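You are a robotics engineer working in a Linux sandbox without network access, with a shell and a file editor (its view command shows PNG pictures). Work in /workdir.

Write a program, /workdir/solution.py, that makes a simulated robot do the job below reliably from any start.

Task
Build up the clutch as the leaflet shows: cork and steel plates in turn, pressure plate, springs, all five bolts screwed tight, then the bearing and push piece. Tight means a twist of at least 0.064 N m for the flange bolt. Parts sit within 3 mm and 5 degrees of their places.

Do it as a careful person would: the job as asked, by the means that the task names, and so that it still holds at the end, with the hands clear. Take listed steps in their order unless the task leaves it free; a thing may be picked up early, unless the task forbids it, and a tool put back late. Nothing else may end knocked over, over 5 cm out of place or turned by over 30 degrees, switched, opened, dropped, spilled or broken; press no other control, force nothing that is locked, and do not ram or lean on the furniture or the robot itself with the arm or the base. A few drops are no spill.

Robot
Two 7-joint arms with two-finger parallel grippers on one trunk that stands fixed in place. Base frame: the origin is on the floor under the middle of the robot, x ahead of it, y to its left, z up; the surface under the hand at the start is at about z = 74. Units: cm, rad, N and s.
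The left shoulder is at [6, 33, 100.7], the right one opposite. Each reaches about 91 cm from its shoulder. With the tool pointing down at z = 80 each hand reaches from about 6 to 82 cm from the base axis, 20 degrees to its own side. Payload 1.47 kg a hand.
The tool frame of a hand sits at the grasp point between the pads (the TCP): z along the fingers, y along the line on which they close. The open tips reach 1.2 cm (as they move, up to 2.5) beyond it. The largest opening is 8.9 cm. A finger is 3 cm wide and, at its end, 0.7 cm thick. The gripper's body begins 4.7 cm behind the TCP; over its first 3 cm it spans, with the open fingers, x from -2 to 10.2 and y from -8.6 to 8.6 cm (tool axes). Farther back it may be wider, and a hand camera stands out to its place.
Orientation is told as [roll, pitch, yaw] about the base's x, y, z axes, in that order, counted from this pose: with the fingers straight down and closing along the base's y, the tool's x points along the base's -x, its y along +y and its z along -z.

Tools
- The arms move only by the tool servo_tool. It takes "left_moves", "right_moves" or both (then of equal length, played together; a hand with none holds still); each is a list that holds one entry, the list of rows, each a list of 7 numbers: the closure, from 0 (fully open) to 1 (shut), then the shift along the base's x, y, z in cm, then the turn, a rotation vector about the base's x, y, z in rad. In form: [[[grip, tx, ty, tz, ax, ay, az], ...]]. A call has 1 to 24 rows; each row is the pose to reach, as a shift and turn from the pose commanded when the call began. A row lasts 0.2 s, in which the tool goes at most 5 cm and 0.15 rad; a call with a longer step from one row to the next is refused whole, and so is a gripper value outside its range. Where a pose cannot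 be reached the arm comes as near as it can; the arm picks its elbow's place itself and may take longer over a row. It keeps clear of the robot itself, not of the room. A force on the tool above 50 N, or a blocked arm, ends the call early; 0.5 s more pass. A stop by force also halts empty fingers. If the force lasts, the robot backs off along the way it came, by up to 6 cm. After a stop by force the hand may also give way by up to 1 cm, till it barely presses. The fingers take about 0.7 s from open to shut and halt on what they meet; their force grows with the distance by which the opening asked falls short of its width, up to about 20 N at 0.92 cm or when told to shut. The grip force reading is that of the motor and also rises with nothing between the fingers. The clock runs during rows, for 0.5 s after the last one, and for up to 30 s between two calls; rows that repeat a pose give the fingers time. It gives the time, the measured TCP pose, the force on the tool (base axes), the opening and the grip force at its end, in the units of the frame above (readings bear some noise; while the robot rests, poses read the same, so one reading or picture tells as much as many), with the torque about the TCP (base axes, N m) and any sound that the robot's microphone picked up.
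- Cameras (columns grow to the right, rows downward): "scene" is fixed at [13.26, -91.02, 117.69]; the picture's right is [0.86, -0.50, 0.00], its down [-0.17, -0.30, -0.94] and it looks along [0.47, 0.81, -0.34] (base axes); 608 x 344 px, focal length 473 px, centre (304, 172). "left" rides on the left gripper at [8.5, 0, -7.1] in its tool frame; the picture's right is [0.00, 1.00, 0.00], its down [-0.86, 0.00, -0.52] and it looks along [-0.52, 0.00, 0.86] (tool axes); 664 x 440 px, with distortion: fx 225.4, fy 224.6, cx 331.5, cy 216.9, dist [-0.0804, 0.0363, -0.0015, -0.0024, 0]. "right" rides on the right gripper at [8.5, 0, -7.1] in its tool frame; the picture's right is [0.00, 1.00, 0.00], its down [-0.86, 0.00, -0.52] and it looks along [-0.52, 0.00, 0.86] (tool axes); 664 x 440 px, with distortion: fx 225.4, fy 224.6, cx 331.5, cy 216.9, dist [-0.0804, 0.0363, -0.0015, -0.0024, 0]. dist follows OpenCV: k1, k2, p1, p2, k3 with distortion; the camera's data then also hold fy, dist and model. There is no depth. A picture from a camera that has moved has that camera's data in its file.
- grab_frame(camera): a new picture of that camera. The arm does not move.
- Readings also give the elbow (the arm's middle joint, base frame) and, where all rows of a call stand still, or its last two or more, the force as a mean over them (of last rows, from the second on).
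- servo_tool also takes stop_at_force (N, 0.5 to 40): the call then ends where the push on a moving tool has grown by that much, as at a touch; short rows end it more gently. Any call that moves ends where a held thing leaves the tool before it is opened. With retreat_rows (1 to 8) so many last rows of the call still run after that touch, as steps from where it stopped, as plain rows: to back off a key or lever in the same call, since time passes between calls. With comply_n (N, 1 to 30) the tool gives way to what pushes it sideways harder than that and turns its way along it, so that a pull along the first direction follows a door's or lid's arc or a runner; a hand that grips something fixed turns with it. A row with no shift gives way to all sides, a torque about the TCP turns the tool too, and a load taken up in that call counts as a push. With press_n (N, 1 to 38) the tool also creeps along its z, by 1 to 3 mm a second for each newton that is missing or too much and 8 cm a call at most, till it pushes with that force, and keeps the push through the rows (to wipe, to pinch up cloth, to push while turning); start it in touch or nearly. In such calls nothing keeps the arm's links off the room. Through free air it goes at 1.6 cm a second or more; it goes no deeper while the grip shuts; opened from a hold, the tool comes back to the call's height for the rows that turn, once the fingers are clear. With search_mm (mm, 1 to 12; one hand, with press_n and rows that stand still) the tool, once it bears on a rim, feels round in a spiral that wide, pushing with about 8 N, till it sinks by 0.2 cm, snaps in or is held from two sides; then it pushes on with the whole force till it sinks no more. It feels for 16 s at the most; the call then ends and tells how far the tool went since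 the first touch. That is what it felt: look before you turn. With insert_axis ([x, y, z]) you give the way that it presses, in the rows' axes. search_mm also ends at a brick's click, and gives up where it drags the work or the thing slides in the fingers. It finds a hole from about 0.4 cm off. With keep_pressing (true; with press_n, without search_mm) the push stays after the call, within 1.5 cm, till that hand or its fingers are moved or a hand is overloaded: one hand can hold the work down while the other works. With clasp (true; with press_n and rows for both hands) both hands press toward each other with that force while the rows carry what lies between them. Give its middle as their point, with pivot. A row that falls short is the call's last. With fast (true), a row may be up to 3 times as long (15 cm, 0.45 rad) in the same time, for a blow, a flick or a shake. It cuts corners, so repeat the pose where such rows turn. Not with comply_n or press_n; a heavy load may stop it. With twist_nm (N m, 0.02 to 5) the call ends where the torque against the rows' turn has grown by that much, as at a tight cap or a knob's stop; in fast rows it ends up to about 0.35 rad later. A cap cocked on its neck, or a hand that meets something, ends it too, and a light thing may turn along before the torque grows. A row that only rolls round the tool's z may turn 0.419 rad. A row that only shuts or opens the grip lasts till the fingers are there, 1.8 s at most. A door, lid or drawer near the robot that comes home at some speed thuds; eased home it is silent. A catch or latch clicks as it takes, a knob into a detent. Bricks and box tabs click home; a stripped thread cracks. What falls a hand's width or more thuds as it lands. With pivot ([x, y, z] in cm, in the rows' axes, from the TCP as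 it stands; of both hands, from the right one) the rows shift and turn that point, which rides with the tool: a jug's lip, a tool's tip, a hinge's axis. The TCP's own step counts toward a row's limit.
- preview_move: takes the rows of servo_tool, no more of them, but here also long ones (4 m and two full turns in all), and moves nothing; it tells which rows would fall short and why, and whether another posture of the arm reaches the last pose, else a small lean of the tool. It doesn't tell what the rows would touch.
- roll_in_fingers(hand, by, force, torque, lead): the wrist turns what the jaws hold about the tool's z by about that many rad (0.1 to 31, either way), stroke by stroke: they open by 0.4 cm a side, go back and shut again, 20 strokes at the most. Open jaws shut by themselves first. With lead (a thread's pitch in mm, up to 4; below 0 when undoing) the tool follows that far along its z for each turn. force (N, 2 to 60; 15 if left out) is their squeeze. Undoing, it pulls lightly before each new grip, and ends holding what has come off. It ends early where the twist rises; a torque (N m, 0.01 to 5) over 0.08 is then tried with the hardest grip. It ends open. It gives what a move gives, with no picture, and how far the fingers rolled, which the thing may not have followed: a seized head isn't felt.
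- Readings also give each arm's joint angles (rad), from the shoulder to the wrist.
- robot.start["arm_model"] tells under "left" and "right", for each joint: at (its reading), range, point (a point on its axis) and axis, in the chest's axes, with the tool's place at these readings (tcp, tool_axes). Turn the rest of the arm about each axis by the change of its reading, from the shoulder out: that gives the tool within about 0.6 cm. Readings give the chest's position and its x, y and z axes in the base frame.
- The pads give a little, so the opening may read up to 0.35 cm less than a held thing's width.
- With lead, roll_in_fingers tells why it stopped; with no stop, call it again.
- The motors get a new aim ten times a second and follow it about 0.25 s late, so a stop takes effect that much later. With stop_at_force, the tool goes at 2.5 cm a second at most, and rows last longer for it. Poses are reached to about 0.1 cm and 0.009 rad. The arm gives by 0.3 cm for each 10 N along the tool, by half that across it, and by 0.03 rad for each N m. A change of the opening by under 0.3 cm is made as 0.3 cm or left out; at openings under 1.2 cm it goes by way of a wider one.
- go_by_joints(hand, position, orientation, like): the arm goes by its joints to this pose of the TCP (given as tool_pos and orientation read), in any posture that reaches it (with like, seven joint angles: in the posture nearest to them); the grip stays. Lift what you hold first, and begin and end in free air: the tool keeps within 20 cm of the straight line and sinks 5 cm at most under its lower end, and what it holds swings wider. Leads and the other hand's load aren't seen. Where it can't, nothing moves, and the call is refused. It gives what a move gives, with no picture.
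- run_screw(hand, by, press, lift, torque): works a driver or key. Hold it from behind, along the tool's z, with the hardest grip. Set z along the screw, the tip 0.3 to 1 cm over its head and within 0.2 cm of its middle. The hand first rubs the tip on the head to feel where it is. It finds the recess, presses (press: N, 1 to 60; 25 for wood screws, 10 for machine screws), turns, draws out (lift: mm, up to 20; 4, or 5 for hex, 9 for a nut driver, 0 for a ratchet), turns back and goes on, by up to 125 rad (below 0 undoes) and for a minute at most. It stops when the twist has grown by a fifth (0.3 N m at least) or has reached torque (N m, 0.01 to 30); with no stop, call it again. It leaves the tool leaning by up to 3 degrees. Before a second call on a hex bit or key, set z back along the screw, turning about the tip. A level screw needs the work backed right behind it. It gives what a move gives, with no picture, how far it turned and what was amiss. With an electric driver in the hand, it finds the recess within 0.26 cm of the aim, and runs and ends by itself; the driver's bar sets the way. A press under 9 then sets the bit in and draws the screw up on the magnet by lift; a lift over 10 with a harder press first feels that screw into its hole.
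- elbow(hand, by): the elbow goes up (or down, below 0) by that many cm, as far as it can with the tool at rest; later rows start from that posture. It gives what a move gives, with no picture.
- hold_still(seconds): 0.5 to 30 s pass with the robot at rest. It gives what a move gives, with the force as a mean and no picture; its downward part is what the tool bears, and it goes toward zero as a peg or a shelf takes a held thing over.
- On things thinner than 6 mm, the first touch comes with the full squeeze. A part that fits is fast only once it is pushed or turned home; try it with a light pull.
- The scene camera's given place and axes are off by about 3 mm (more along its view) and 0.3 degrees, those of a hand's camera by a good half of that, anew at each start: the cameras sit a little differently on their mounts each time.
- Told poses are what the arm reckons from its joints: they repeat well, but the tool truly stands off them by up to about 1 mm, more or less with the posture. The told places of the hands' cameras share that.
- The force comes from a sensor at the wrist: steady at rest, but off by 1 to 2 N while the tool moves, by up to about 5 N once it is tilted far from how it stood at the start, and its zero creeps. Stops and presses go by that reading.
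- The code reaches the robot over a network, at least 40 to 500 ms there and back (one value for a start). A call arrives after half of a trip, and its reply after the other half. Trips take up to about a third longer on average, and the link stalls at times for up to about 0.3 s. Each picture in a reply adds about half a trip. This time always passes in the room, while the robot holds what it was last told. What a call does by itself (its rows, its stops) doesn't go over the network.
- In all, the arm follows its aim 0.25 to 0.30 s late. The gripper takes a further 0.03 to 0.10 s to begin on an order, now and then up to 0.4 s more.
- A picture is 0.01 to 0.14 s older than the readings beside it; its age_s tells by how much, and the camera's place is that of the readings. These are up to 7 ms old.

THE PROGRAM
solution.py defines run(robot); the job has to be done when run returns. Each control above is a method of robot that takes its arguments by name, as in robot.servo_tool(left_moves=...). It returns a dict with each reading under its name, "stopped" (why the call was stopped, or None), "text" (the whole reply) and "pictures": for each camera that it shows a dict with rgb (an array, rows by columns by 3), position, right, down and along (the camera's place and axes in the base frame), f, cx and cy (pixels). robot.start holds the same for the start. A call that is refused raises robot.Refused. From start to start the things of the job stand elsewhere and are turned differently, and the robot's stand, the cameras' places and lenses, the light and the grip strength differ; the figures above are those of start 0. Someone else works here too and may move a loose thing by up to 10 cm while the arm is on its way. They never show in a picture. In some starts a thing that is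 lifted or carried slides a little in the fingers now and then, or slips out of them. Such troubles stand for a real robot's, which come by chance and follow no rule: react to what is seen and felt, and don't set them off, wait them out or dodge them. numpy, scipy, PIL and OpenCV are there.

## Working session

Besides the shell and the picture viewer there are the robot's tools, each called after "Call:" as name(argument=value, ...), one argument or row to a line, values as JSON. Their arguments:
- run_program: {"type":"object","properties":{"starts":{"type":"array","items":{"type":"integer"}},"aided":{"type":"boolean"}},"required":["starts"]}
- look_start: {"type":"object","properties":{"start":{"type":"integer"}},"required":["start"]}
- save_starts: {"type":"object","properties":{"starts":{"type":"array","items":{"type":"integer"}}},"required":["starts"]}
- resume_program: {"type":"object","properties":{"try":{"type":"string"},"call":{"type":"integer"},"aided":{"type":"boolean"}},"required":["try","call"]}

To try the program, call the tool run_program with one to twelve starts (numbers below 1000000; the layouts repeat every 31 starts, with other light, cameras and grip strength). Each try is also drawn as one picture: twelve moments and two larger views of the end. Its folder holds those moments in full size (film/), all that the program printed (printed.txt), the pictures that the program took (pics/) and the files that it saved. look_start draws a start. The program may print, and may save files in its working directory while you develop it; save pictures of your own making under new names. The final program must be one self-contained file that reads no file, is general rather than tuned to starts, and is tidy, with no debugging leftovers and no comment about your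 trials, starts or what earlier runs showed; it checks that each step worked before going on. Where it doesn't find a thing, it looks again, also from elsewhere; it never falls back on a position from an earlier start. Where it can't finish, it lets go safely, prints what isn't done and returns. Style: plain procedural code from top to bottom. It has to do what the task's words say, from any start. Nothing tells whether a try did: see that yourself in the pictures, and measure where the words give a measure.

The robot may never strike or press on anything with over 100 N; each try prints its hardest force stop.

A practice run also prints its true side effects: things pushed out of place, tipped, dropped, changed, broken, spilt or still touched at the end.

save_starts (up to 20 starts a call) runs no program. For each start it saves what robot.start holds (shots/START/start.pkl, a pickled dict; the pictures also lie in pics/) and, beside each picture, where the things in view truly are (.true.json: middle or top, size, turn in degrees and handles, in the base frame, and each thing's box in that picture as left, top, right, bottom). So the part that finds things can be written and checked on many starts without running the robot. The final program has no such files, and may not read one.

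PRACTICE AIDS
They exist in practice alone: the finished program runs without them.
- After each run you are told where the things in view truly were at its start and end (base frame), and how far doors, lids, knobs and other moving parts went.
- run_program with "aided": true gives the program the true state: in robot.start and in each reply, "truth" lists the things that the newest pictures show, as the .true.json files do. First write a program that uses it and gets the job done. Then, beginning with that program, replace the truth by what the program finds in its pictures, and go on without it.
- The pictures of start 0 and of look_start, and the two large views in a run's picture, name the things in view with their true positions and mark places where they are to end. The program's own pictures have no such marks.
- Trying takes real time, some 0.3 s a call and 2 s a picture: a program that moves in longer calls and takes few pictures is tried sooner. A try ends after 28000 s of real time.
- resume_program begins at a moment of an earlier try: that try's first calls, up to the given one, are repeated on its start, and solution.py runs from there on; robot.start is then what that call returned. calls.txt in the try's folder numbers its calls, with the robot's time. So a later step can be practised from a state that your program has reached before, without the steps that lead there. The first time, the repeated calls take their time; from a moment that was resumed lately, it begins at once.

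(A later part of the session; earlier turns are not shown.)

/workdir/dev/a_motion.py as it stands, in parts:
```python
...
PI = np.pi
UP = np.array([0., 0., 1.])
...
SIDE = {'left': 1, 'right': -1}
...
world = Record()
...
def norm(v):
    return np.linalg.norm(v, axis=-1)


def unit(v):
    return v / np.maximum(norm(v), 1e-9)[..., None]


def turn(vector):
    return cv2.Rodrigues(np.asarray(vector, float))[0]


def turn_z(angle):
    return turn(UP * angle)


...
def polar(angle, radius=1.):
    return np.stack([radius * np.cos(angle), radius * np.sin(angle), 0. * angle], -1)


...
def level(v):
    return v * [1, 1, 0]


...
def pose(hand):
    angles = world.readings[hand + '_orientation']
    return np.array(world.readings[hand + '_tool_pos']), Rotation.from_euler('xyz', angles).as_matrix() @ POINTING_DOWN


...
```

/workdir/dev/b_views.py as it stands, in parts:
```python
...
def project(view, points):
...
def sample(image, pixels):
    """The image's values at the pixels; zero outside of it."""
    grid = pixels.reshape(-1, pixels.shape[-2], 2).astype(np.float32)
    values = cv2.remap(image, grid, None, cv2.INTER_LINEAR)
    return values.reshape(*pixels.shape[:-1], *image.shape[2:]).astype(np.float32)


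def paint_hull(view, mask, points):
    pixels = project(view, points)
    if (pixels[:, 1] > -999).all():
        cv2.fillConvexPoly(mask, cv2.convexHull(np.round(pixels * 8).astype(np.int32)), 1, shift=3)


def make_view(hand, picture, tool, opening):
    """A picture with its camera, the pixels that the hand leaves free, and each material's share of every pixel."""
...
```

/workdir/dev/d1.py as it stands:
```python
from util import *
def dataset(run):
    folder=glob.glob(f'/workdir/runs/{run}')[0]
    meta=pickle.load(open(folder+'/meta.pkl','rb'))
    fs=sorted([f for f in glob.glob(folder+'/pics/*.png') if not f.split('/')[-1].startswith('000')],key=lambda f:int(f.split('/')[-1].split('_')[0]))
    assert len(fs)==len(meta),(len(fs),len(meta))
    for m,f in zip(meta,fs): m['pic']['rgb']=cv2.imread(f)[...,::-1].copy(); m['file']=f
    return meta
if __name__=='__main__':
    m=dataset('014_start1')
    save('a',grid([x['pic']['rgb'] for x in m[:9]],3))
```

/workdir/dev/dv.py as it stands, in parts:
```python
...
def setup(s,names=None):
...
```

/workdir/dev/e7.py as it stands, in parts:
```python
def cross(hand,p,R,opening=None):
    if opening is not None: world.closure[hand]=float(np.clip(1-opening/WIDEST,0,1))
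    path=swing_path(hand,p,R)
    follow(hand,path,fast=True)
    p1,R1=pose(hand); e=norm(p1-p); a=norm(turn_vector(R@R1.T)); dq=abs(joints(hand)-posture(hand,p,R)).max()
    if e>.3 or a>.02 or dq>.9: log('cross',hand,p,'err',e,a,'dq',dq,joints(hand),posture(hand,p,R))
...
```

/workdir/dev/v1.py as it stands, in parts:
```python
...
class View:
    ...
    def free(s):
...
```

View /workdir/view/a.png

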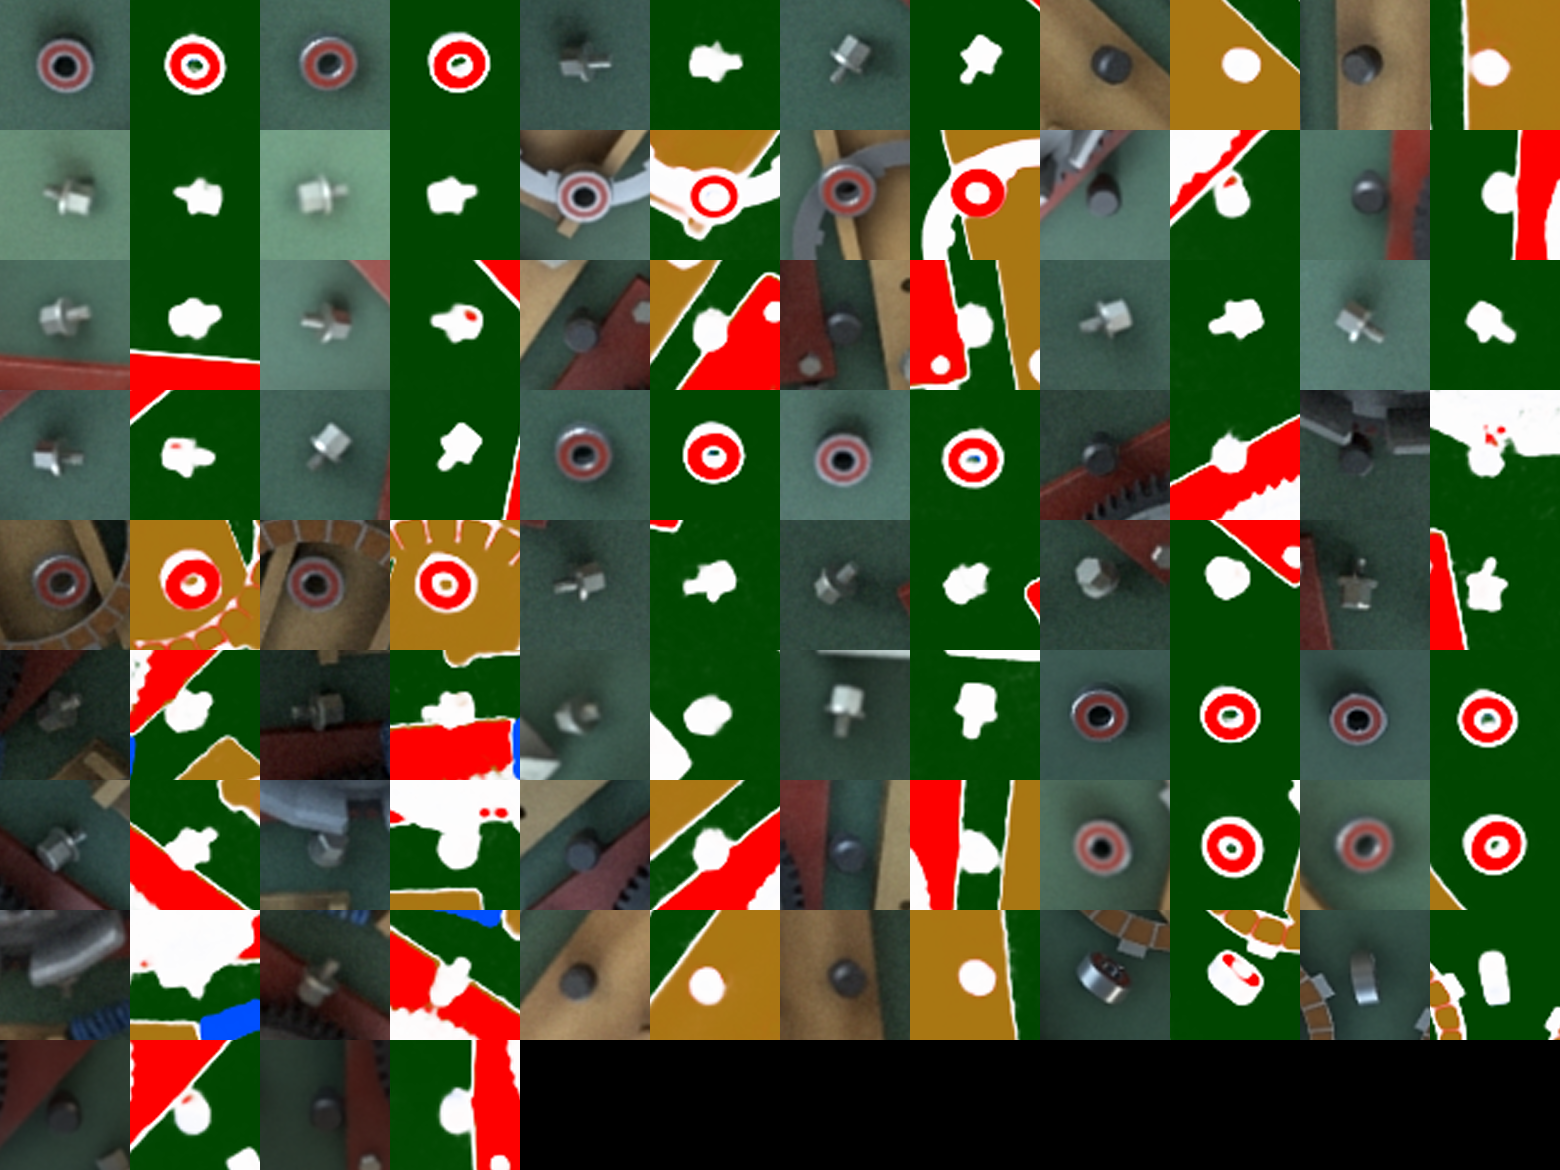

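```bash
cd /workdir; cat > dev/c_find.py <<'EOF'


# ---------------------------------------------------------------- the things and their shapes

BENCH = 74.
BASE_TOP, WOOD_TOP, RACK_FLOOR = 74.8, 75.4, 74.5
WALL_TOP, POST_TOP, BOSS_TOP = 80.7, 82.65, 82.3
POST_CIRCLE = 2.9

# Coaxial cylinders (radius, from, to) about a thing's middle; its axis points up once it is fitted.
SHAPES = {'cork': [(6.45, -.15, .15)], 'steel': [(5.9, -.1, .1)], 'plate': [(5.8, -1.6, .2), (1.6, .2, 1.6)],
          'spring': [(.78, -1.6, 1.6)], 'bolt': [(.66, .1, 1.1), (.9, -.1, .1), (.28, -1.1, -.1)],
          'bearing': [(1.3, -.5, .5)], 'push piece': [(.8, 0, 1.2), (.48, -1.2, 0)],
          'basket': [(7.35, 1, 3.8), (6.55, 3.8, 6.8), (3.9, 6.8, 10)], 'base screw': [(.7, 0, .6)]}
RINGS = ('cork', 'steel')
SMALL = ('spring', 'bearing', 'bolt', 'push piece')
REPEATS = {'cork': 8, 'steel': 12, 'plate': 5}
BORE = {'cork': 4.7, 'steel': 4.35}


def thing(kind, centre, axis=UP, yaw=0.):
    return Record(kind=kind, centre=np.array(centre, float), axis=unit(np.array(axis, float)), yaw=yaw, fit=1.)


def attitude(part):
    """A thing's axes: x toward a tab, tooth or hole, z along its axis."""
    across = np.cross(UP, part.axis)
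    return turn(unit(across) * np.arctan2(norm(across), part.axis[2]) if norm(across) > 1e-9
                else [PI * (part.axis[2] < 0), 0, 0]) @ turn_z(part.yaw)


def circle(radius, count, z=0.):
    return polar(np.arange(count) * 2 * PI / count, radius) + UP * z


def hulls(part, grow=0.):
    """Convex pieces that make up a thing, each as points."""
    if part.kind in RINGS:
        outer, low, high = SHAPES[part.kind][0]
        rims = np.stack([circle(r, 24, z) for r in (BORE[part.kind] - grow, outer + grow) for z in (low, high)], 1)
        pieces = np.concatenate([rims, np.roll(rims, 1, 0)], 1)
    else:
        pieces = np.array([np.r_[circle(r + grow, 20, low - grow), circle(r + grow, 20, high + grow)]
                           for r, low, high in SHAPES[part.kind]])
    return pieces @ attitude(part).T + part.centre


def painted(view, parts, grow=0.):
    mask = np.zeros(view.free.shape, np.uint8)
    for part in parts:
        for piece in hulls(part, grow):
            paint_hull(view, mask, piece)
    return mask


def fixtures():
    basket = world.basket
    screws = circle(9.9, 4, BASE_TOP - BENCH) @ turn_z(basket.yaw + PI / 4).T + basket.centre
    return [basket] + [thing('base screw', p) for p in screws]


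def posts(centre=None):
    basket = world.basket
    return circle(POST_CIRCLE, 5) @ turn_z(basket.yaw).T + level(basket.centre if centre is None else centre) + UP * POST_TOP


# ---------------------------------------------------------------- maps of the bench from several pictures

CELL = .25


def map_points(z):
    return np.dstack([*np.mgrid[24:100:CELL, -76:72:CELL], np.full((int(76 / CELL), int(148 / CELL)), z)])


def cell_of(points):
    index = np.round((points[..., :2] - [24, -76]) / CELL).astype(int)
    return index[..., 0].clip(0, int(76 / CELL) - 1), index[..., 1].clip(0, int(148 / CELL) - 1)


def bench_map(views, images, masks, points):
    """The mean of one image per view over points, near views counting most, and the number of views behind it."""
    total, weight, count = 0, 1e-9, 0
    for view, image, mask in zip(views, images, masks):
        pixels = project(view, points)
        distance = norm(points - view.origin)
        seen = (sample(mask, pixels) > .5) & (distance < 1.75 * (view.origin[2] - BENCH))
        total, weight, count = total + seen * sample(image, pixels) / 255 / distance ** 2, weight + seen / distance ** 2, count + seen
    return (total / weight).astype(np.float32), count


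def band_mean(image, inner, outer):
    reach = int(outer / CELL) + 1
    radius = np.hypot(*np.mgrid[-reach:reach + 1, -reach:reach + 1]) * CELL
    kernel = ((radius >= inner) & (radius <= outer)).astype(np.float32)
    return cv2.filter2D(image, -1, kernel / kernel.sum())


def peaks(score, points, least, apart, most):
    score, found = score.copy(), []
    while len(found) < most and score.max() > least:
        best = np.unravel_index(score.argmax(), score.shape)
        found.append((float(score[best]), points[best]))
        score[norm(level(points - points[best])) < apart] = 0
    return found


def find_basket(views):
    """The basket by its square red base, or None."""
    points = map_points(BASE_TOP)
    red, mat = (bench_map(views, [v.share[name] for v in views], [v.free for v in views], points)[0] for name in ('red', 'mat'))
    offsets = np.dstack(np.mgrid[-11:11.1:CELL, -11:11.1:CELL])
    best = (0, None)
    for yaw in np.arange(-PI / 4, PI / 4, PI / 36):
        square = abs(offsets @ turn_z(yaw)[:2, :2]).max(2)
        inside, around = (square < 8.5) & (norm(offsets) > 7.5), (square > 8.5) & (square < 10)
        score = cv2.filter2D(red - mat, -1, inside / inside.sum()) - cv2.filter2D(red, -1, around / around.sum())
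        for value, p in peaks(score, points, .15, 10, 1):
            best = max(best, (value, thing('basket', level(p) + UP * BENCH, yaw=yaw)), key=lambda b: b[0])
    log('basket score', best[0])  #D
    return best[1]


def bore_contrast(view, places):
    """How much each place looks like a post's top: a light rim round a dark bore."""
    light = np.log(view.rgb.mean(2, dtype=np.float32) + 15)
    rim, bore = (sample(light, project(view, places[..., None, :] + circle(r, 10))) for r in (.39, .15))
    seen = sample(view.free, project(view, places[..., None, :] + circle(.5, 4))).min(-1)
    return np.clip(rim - bore, -.3, .6).mean(-1) * seen


def sight_posts(view, reach, which=range(5)):
    """Where one picture shows the tops of the posts: their numbers and places."""
    places = posts()[list(which)]
    for half, together in ((reach, True), (.1, False)):
        steps = np.linspace(-half, half, 2 * int(max(half / .06, 8)) + 1)
        shifts = np.stack([*np.meshgrid(steps, steps), np.zeros((len(steps),) * 2)], -1).reshape(-1, 3)
        score = bore_contrast(view, places[:, None] + shifts)
        places = places + shifts[score.sum(0).argmax() if together else score.argmax(1)]
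    clear = score.max(1) > .15
    log('  bores', score.max(1))  #D
    return np.array(which)[clear], places[clear]


def calibrate(hand, views):
    """Finds the basket exactly, and with it how this hand's camera sits on its mount."""
    start, yaw = world.basket.centre.copy(), world.basket.yaw
    sightings = [(view, *sight_posts(view, 1.2)) for view in views]
    sightings = [(view, numbers, project(view, places)) for view, numbers, places in sightings if len(numbers) > 3]
    if len(sightings) < 2:
        return False

    def misfit(x):
        world.basket.centre, world.basket.yaw = start + [*x[6:8], 0], yaw + x[8]
        errors = [x[:3] / .25, x[3:6] / .004]
        for view, numbers, pixels in sightings:
            aim(view, x[:6])
            errors.append((project(view, posts()[numbers]) - pixels).ravel() / .5)
        return np.concatenate(errors)

    result = least_squares(misfit, np.zeros(9), loss='soft_l1', x_scale=[1, 1, 1, .03, .03, .03, 1, 1, .1])
    good = np.median(abs(misfit(result.x))) < 1.5
    log('calibrate', hand, result.x[:3], result.x[3:6] * 57.3, world.basket.centre, world.basket.yaw * 57.3, np.median(abs(misfit(result.x))), len(sightings))  #D
    if good:
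        world.correction[hand] = result.x[:6]
    else:
        world.basket.centre, world.basket.yaw = start, yaw
    return good
EOF
cd dev; cat > t8.py <<'EOF'
from dv import *
for s in (1,2,5,9,10,12,13,15,18,19,20,22,27,30):
    V,T=setup(s,('survey','cal')); print('==',s)
    t=time.time(); b0=find_basket([make_view(h,world.start['pictures'][h],pose(h),8.88) for h in SIDE]); 
    world.basket=find_basket([v for v in V if v.name=='survey']); print(b0 and (b0.centre,round(b0.yaw,2)),world.basket.centre,round(world.basket.yaw,2),round(time.time()-t,1))
    _l=log; 
    def log(*a):
        if 'bores' not in a[0]: _l(*a)
    for h in SIDE: calibrate(h,[v for v in V if v.name=='cal' and v.hand==h])
    log=_l
EOF
python t8.py
```

```text
== 1
basket score 0.63
basket score 0.7
(array([ 56.5, -15. ,  74. ]), np.float64(0.0)) [ 56.25 -15.    74.  ] 0.0 0.9
  bores [0.6 0.6 0.6 0.6 0.6]
  bores [0.6 0.6 0.6 0.6 0.6]
  bores [0.6 0.6 0.6 0.6 0.6]
calibrate left [-0.06 -0.05 -0.27] [-0.13  0.06 -0.03] [ 56.39 -15.02  74.  ] 0.54 0.32 3
  bores [0.6 0.6 0.6 0.6 0.6]
  bores [0.6 0.6 0.6 0.6 0.6]
  bores [0.6 0.6 0.6 0.6 0.6]
calibrate right [ 0.11 -0.02 -0.45] [ 0.03 -0.34 -0.07] [ 56.44 -15.07  74.  ] 0.48 0.44 3
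== 2
basket score 0.57
basket score 0.58
(array([ 55.75, -20.  ,  74.  ]), np.float64(0.0)) [ 56.5 -19.5  74. ] 0.0 0.9
  bores [0.6 0.6 0.6 0.6 0.6]
  bores [0.6 0.6 0.6 0.6 0.6]
  bores [0.6  0.58 0.6  0.59 0.56]
calibrate left [ 0.19  0.29 -0.4 ] [-0.16  0.02  0.03] [ 56.37 -20.02  74.  ] 0.14 0.5 3
  bores [0.6 0.6 0.6 0.6 0.6]
  bores [0.6  0.6  0.56 0.44 0.6 ]
  bores [0.58 0.59 0.59 0.55 0.58]
calibrate right [-0.11  0.28  0.23] [-0.15  0.41  0.03] [ 56.36 -20.13  74.  ] 0.05 0.43 3
== 5
basket score 0.58
basket score 0.63
(array([61.,  5., 74.]), np.float64(0.0)) [61.75  5.   74.  ] 0.0 0.9
  bores [ 0.6 -0.   0.6  0.6  0.6]
  bores [0.6 0.6 0.6 0.6 0.6]
  bores [0.6  0.6  0.6  0.6  0.59]
calibrate left [-0.05  0.27 -0.01] [ 0.28 -0.09  0.07] [61.62  4.92 74.  ] 0.02 0.44 3
  bores [0.6 0.6 0.6 0.6 0.6]
  bores [0.58 0.6  0.6  0.6  0.59]
  bores [0.58 0.6  0.6  0.6  0.  ]
calibrate right [-0.03  0.19 -0.36] [ 0.08  0.26 -0.08] [61.64  5.09 74.  ] 0.55 0.62 3
== 9
basket score 0.57
basket score 0.61
(array([ 61.  , -14.75,  74.  ]), np.float64(0.0)) [ 61.75 -15.    74.  ] 0.0 0.8
  bores [0.  0.6 0.6 0.6 0.6]
  bores [0.6 0.6 0.6 0.6 0.6]
  bores [0.59 0.6  0.58 0.6  0.57]
calibrate left [-0.07  0.12 -0.38] [0.14 0.02 0.02] [ 61.55 -15.02  74.  ] 0.44 0.43 3
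  bores [0.6 0.6 0.6 0.6 0.6]
  bores [0.6 0.6 0.6 0.6 0.6]
  bores [0.55 0.6  0.6  0.52 0.  ]
calibrate right [-0.1   0.25 -0.38] [-0.07  0.1  -0.02] [ 61.62 -14.89  74.  ] 0.22 0.43 3
== 10
basket score 0.63
basket score 0.66
(array([56.,  0., 74.]), np.float64(0.0)) [56.75  0.   74.  ] 0.0 0.9
  bores [0.6 0.6 0.6 0.6 0.6]
  bores [0.6 0.6 0.6 0.6 0.6]
  bores [0.6 0.6 0.6 0.6 0.6]
calibrate left [-0.06  0.17 -0.04] [-0.07  0.2   0.04] [56.52 -0.06 74.  ] 0.12 0.46 3
  bores [0.6 0.6 0.6 0.6 0.6]
  bores [0.6  0.6  0.58 0.55 0.6 ]
  bores [0.6  0.6  0.59 0.58 0.56]
calibrate right [-0.24  0.26 -0.1 ] [0.03 0.56 0.01] [56.48 -0.03 74.  ] 0.05 0.38 3
== 12
basket score 0.6
basket score 0.63
(array([ 56.25, -14.75,  74.  ]), np.float64(0.0)) [ 56.5 -15.   74. ] 0.0 0.9
  bores [0.6 0.6 0.6 0.6 0.6]
  bores [0.6 0.6 0.6 0.6 0.6]
  bores [0.6  0.59 0.6  0.6  0.6 ]
calibrate left [ 0.01  0.16 -0.33] [ 0.14 -0.04  0.01] [ 56.5  -14.94  74.  ] 0.05 0.53 3
  bores [0.6 0.6 0.6 0.6 0.6]
  bores [0.58 0.6  0.57 0.48 0.59]
  bores [0.59 0.6  0.54 0.59 0.56]
calibrate right [-0.13  0.06 -0.36] [-0.09  0.11 -0.02] [ 56.35 -14.93  74.  ] 0.24 0.44 3
== 13
basket score 0.6
basket score 0.64
(array([ 56.25, -14.75,  74.  ]), np.float64(0.0)) [ 56.5  -14.75  74.  ] 0.0 0.9
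  bores [0.6 0.6 0.6 0.6 0.6]
  bores [0.6 0.6 0.6 0.6 0.6]
  bores [0.6  0.59 0.6  0.6  0.6 ]
calibrate left [ 0.    0.05 -0.49] [ 0.14  0.01 -0.02] [ 56.45 -15.05  74.  ] 0.26 0.42 3
  bores [0.6 0.6 0.6 0.6 0.6]
  bores [0.6 0.6 0.6 0.6 0.6]
  bores [0.6 0.6 0.6 0.6 0.6]
calibrate right [-0.11 -0.07 -0.14] [0.01 0.32 0.02] [ 56.56 -14.95  74.  ] 0.1 0.32 3
== 15
basket score 0.5
basket score 0.62
(array([61.  , -9.75, 74.  ]), np.float64(0.0)) [61.5  -9.75 74.  ] 0.0 0.9
  bores [0.  0.6 0.6 0.6 0.6]
  bores [0.6 0.6 0.6 0.6 0.6]
  bores [0.6  0.6  0.6  0.6  0.58]
calibrate left [ 0.04  0.13 -0.31] [-0.1  -0.05  0.08] [ 61.57 -10.01  74.  ] -0.1 0.53 3
  bores [0.6 0.6 0.6 0.6 0.6]
  bores [0.58 0.6  0.6  0.6  0.6 ]
  bores [ 0.6   0.6   0.6   0.59 -0.  ]
calibrate right [ 0.02  0.15 -0.48] [ 0.38  0.15 -0.1 ] [61.56 -9.9  74.  ] 0.1 0.58 3
== 18
basket score 0.53
basket score 0.6
(array([ 56.25, -15.  ,  74.  ]), np.float64(0.0)) [ 56.5 -15.   74. ] 0.0 0.9
  bores [0.6  0.6  0.6  0.57 0.6 ]
  bores [0.6 0.6 0.6 0.6 0.6]
  bores [0.6  0.55 0.6  0.54 0.6 ]
calibrate left [ 0.06 -0.03 -0.52] [-0.3   0.11  0.  ] [ 56.47 -14.96  74.  ] -0.2 0.44 3
  bores [0.6 0.6 0.6 0.6 0.6]
  bores [0.59 0.6  0.59 0.54 0.6 ]
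  bores [0.58 0.6  0.58 0.58 0.6 ]
calibrate right [-0.04  0.07 -0.52] [-0.08  0.65 -0.  ] [ 56.45 -15.15  74.  ] 0.04 0.45 3
== 19
basket score 0.61
basket score 0.62
(array([ 56.25, -14.75,  74.  ]), np.float64(0.0)) [ 56.5 -15.   74. ] 0.0 0.8
  bores [0.6 0.6 0.6 0.6 0.6]
  bores [0.6 0.6 0.6 0.6 0.6]
  bores [0.6 0.6 0.6 0.6 0.6]
calibrate left [ 0.14  0.13 -0.45] [ 0.18  0.01 -0.03] [ 56.45 -14.97  74.  ] 0.1 0.54 3
  bores [0.6 0.6 0.6 0.6 0.6]
  bores [0.59 0.6  0.6  0.6  0.6 ]
  bores [0.6 0.6 0.6 0.6 0.6]
calibrate right [-0.12  0.05 -0.41] [-0.08  0.24  0.02] [ 56.42 -15.    74.  ] 0.42 0.5 3
== 20
basket score 0.6
basket score 0.71
(array([ 56.  , -14.75,  74.  ]), np.float64(0.0)) [ 56.5 -15.   74. ] 0.0 0.8
  bores [0.6 0.6 0.6 0.6 0.6]
  bores [0.6 0.6 0.6 0.6 0.6]
  bores [0.6 0.6 0.6 0.6 0.6]
calibrate left [-0.06  0.18 -0.08] [0.07 0.   0.01] [ 56.55 -15.01  74.  ] 0.34 0.32 3
  bores [0.6 0.6 0.6 0.6 0.6]
  bores [0.6  0.6  0.6  0.6  0.58]
  bores [0.59 0.6  0.58 0.57 0.58]
calibrate right [-0.12  0.15 -0.27] [0.04 0.53 0.02] [ 56.47 -14.9   74.  ] 0.29 0.37 3
== 22
basket score 0.62
basket score 0.68
(array([56.25,  0.  , 74.  ]), np.float64(0.0)) [56.5  0.  74. ] 0.0 0.9
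  bores [0.6 0.6 0.6 0.6 0.6]
  bores [0.6 0.6 0.6 0.6 0.6]
  bores [0.59 0.6  0.6  0.6  0.6 ]
calibrate left [ 0.1   0.11 -0.23] [ 0.04 -0.4  -0.01] [56.5  -0.02 74.  ] 0.15 0.4 3
  bores [0.6 0.6 0.6 0.6 0.6]
  bores [0.6 0.6 0.6 0.6 0.6]
  bores [0.58 0.6  0.58 0.59 0.59]
calibrate right [-0.12  0.09 -0.3 ] [0.19 0.25 0.02] [56.36  0.   74.  ] 0.06 0.46 3
== 27
basket score 0.65
basket score 0.65
(array([61.25, 14.75, 74.  ]), np.float64(0.0)) [61.75 15.25 74.  ] 0.0 0.8
  bores [0.6 0.  0.6 0.6 0.6]
  bores [0.6 0.6 0.6 0.6 0.6]
  bores [0.6  0.6  0.6  0.6  0.59]
calibrate left [ 0.26  0.27 -0.01] [0.19 0.09 0.08] [61.7  14.92 74.  ] 0.11 0.37 3
  bores [0.6 0.6 0.6 0.6 0.6]
  bores [0.57 0.6  0.59 0.58 0.59]
  bores [0.   0.6  0.6  0.6  0.52]
calibrate right [-0.14  0.1  -0.29] [ 0.02  0.59 -0.03] [61.65 15.03 74.  ] 0.51 0.55 3
== 30
basket score 0.71
basket score 0.57
(array([61.25, -5.  , 74.  ]), np.float64(0.0)) [61.5  -4.75 74.  ] 0.0 0.9
  bores [0.49 0.   0.6  0.6  0.6 ]
  bores [0.6 0.6 0.6 0.6 0.6]
  bores [0.6  0.6  0.6  0.59 0.6 ]
calibrate left [ 0.23  0.15 -0.24] [0.18 0.01 0.1 ] [61.65 -4.99 74.  ] 0.1 0.67 3
  bores [0.6 0.6 0.6 0.6 0.6]
  bores [0.57 0.6  0.6  0.6  0.59]
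  bores [ 0.57  0.6   0.6   0.59 -0.  ]
calibrate right [-0.05 -0.01 -0.14] [ 0.13  0.23 -0.11] [61.66 -5.06 74.  ] 0.53 0.44 3
```

```bash
cd /workdir; ls dev runs | head -100
```

```text
dev:
a_motion.py
all_truth.txt
b_views.py
base.py
c_find.py
d1.py
dv.py
e1.py
e2.py
e3.py
e4.py
e5.py
e6.py
e7.py
kin.py
m1.py
show.py
t1.py
t2.py
t3.py
t4.py
t5.py
t6.py
t7.py
t8.py
util.py
v1.py

runs:
002_start1
004_start0
005_start0
006_start0
006_start31
006_start62
006_start93
007_start0
008_start0
009_start0
010_start0
011_start0
012_start0
013_start0
014_start1
014_start2
015_start10
015_start12
015_start13
015_start15
015_start18
015_start19
015_start20
015_start22
015_start27
015_start30
015_start5
015_start9
```

```bash
cd /workdir; cat dev/a_motion.py
```

```text
import pickle  #D
from types import SimpleNamespace as Record

import cv2
import numpy as np
from scipy.ndimage import gaussian_filter1d
from scipy.optimize import least_squares
from scipy.spatial.transform import Rotation

# Lengths are in cm, angles in rad, forces in N.
PI = np.pi
UP = np.array([0., 0., 1.])
POINTING_DOWN = np.diag([-1., 1., -1.])
SIDE = {'left': 1, 'right': -1}
OTHER = {'left': 'right', 'right': 'left'}
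WIDEST = 8.88
CAMERA_AT = np.array([8.5, 0., -7.1])
CAMERA_LOOKS = np.array([-.52, 0., .854])

world = Record()
def log(*a):  #D
    open('log.txt', 'a').write('%.0f ' % world.readings.get('time', 0) + ' '.join(str(np.round(x, 2).tolist()) if isinstance(x, (np.ndarray, float)) else str(x) for x in a) + '\n')  #D


# ---------------------------------------------------------------- geometry

def norm(v):
    return np.linalg.norm(v, axis=-1)


def unit(v):
    return v / np.maximum(norm(v), 1e-9)[..., None]


def turn(vector):
    return cv2.Rodrigues(np.asarray(vector, float))[0]


def turn_z(angle):
    return turn(UP * angle)


def turn_vector(R):
    return Rotation.from_matrix(R).as_rotvec()


def polar(angle, radius=1.):
    return np.stack([radius * np.cos(angle), radius * np.sin(angle), 0. * angle], -1)


def heading(v):
    return np.arctan2(v[..., 1], v[..., 0])


def wrap(angle, period=2 * PI):
    return (angle + period / 2) % period - period / 2


def level(v):
    return v * [1, 1, 0]


def frame(x, z):
    """Axes (as columns) with the given z and with x as near to the given one as can be."""
    z = unit(np.asarray(z, float))
    y = unit(np.cross(z, x))
    return np.stack([np.cross(y, z), y, z], -1)


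# ---------------------------------------------------------------- arms

def call(control, **arguments):
    reply = getattr(world.robot, control)(**arguments)
    world.readings.update(reply)
    if reply.get('stopped'): log('   stopped:', reply['stopped'][:100])  #D
    if 'heard' in reply['text']: log('   HEARD', [l for l in reply['text'].split('\n') if 'heard' in l])  #D
    return reply


def pose(hand):
    angles = world.readings[hand + '_orientation']
    return np.array(world.readings[hand + '_tool_pos']), Rotation.from_euler('xyz', angles).as_matrix() @ POINTING_DOWN


def gap(hand):
    return world.readings[hand + '_finger_gap']


def joints(hand):
    return np.array(world.readings[hand + '_joint angles'])


def tip_reach(opening):
    """How far the finger tips stand beyond the TCP."""
    return np.interp(opening, [0, 1.8, 3.6, 5.3, 7, 8.9], [2.48, 2.54, 2.48, 2.28, 1.9, 1.26])


def shoulder(hand):
    return np.array(world.arms[hand]['point'][0]) + world.chest


def forward_kinematics(hand, q):
    arm = world.arms[hand]
    R, shift, points, axes = np.eye(3), world.chest, [], []
    for point, axis, angle in zip(arm['point'], arm['axis'], q - arm['at']):
        points.append(R @ point + shift)
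        axes.append(R @ axis)
        step = turn(axes[-1] * angle)
        R, shift = step @ R, step @ (shift - points[-1]) + points[-1]
    return R @ arm['tcp'] + shift, R @ np.transpose(arm['tool_axes']), np.array(points), np.array(axes)


def posture(hand, p, R):
    """Elbow-up joint angles for a tool pose, or None where the arm does not reach it with ease."""
    if norm(p - 20 * R[:, 2] - shoulder(hand)) > 73:
        return None
    q = np.array([-SIDE[hand] * heading(p - shoulder(hand)), .4, 0, 1.6, 0, 1.2, 0])
    _, Q, _, axes = forward_kinematics(hand, q)
    rest = Q.T @ R
    q[6] = np.arctan2(rest[1, 0] - rest[0, 1], rest[0, 0] + rest[1, 1]) * np.sign(axes[6] @ Q[:, 2])
    share = np.array([1, 1, .1, 1, 1, 1, 1])
    for _ in range(30):
        x, Q, points, axes = forward_kinematics(hand, q)
        error = np.r_[(p - x) / 30, turn_vector(R @ Q.T)]
        if norm(error) < 1e-3:
            low, high = np.transpose(world.arms[hand]['range'])
            margin = np.array([.1, .1, .1, .5, .1, .1, .3])
            return q if (q > low + margin).all() and (q < high - np.minimum(margin, .3)).all() else None
        J = np.vstack([np.cross(axes, x - points).T / 30, axes.T]) * share
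        step = J.T @ np.linalg.solve(J @ J.T + 1e-4 * np.eye(6), error) * share
        q = q + step * min(1, .4 / max(abs(step).max(), 1e-9))
        q[6] = wrap(q[6])
    return None


def follow(hand, poses, **options):
    """Plays a list of tool poses, one a row, in as few calls as the limits allow."""
    while poses:
        p0, R0 = pose(hand)
        rows = []
        while poses and len(rows) < 24 and (not rows or norm(np.array(rows[-1][4:])) < 2.6):
            p, R = poses.pop(0)
            rows.append([world.closure[hand], *map(float, p - p0), *map(float, turn_vector(R @ R0.T))])
        reply = call('servo_tool', **{hand + '_moves': [rows]}, **options)
        if reply['stopped']:
            break
    return reply


def move(hand, p=None, R=None, opening=None, step=4., rest=0, **options):
    """A straight move of the tool, with the fingers going to an opening on the way."""
    p0, R0 = pose(hand)
    shift = np.zeros(3) if p is None else p - p0
    swing = np.zeros(3) if R is None else turn_vector(R @ R0.T)
    if opening is not None:
        world.closure[hand] = float(np.clip(1 - opening / WIDEST, 0, 1))
    count = int(max(1, np.ceil(norm(shift) / step), np.ceil(norm(swing) / .13)))
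    shares = [*np.linspace(0, 1, count + 1)[1:], *[1.] * rest]
    return follow(hand, [(p0 + s * shift, turn(s * swing) @ R0) for s in shares], **options)


def settle(hand, p, R, within=.05):
    """Works off what the arm has left of a move."""
    for _ in range(4):
        p0, R0 = pose(hand)
        swing = turn_vector(R @ R0.T)
        if norm(p - p0) < within and norm(swing) < .008:
            break
        gain = 1 if norm(p - p0) > .3 else .65
        move(hand, p0 + gain * (p - p0), turn(gain * swing) @ R0)


def go_by_joints(hand, p, R):
    angles = Rotation.from_matrix(R @ POINTING_DOWN).as_euler('xyz')
    q = posture(hand, p, R)
    try:
        call('go_by_joints', hand=hand, position=p.tolist(), orientation=angles.tolist(),
             like=(joints(hand) if q is None else q).tolist())
    except world.robot.Refused:
        log('   REFUSED go_by_joints', hand, p)  #D
        return False
    return True


def swing_path(hand, p, R):
    """Tool poses on a straight line to p, turning as the joints would, so that the wrist does not wind up."""
    (p0, R0), q0, q1 = pose(hand), joints(hand), posture(hand, p, R)
    if q1 is None:
        return None
    shares = np.linspace(0, 1, 25)
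    turns = [R0, *(forward_kinematics(hand, q0 + s * (q1 - q0))[1] for s in shares[1:-1]), R]
    steps = [turn_vector(b @ a.T) for a, b in zip(turns, turns[1:])]
    count = int(np.ceil(max(norm(p - p0) / 5, 24 * norm(np.array(steps)).max() / .22))) + 1
    path = []
    for s in np.linspace(0, 1, count + 1)[1:]:
        s = (s + s * s * (3 - 2 * s)) / 2
        k = min(int(24 * s), 23)
        path.append((p0 + s * (p - p0), turn((24 * s - k) * steps[k]) @ turns[k]))
    return path
```

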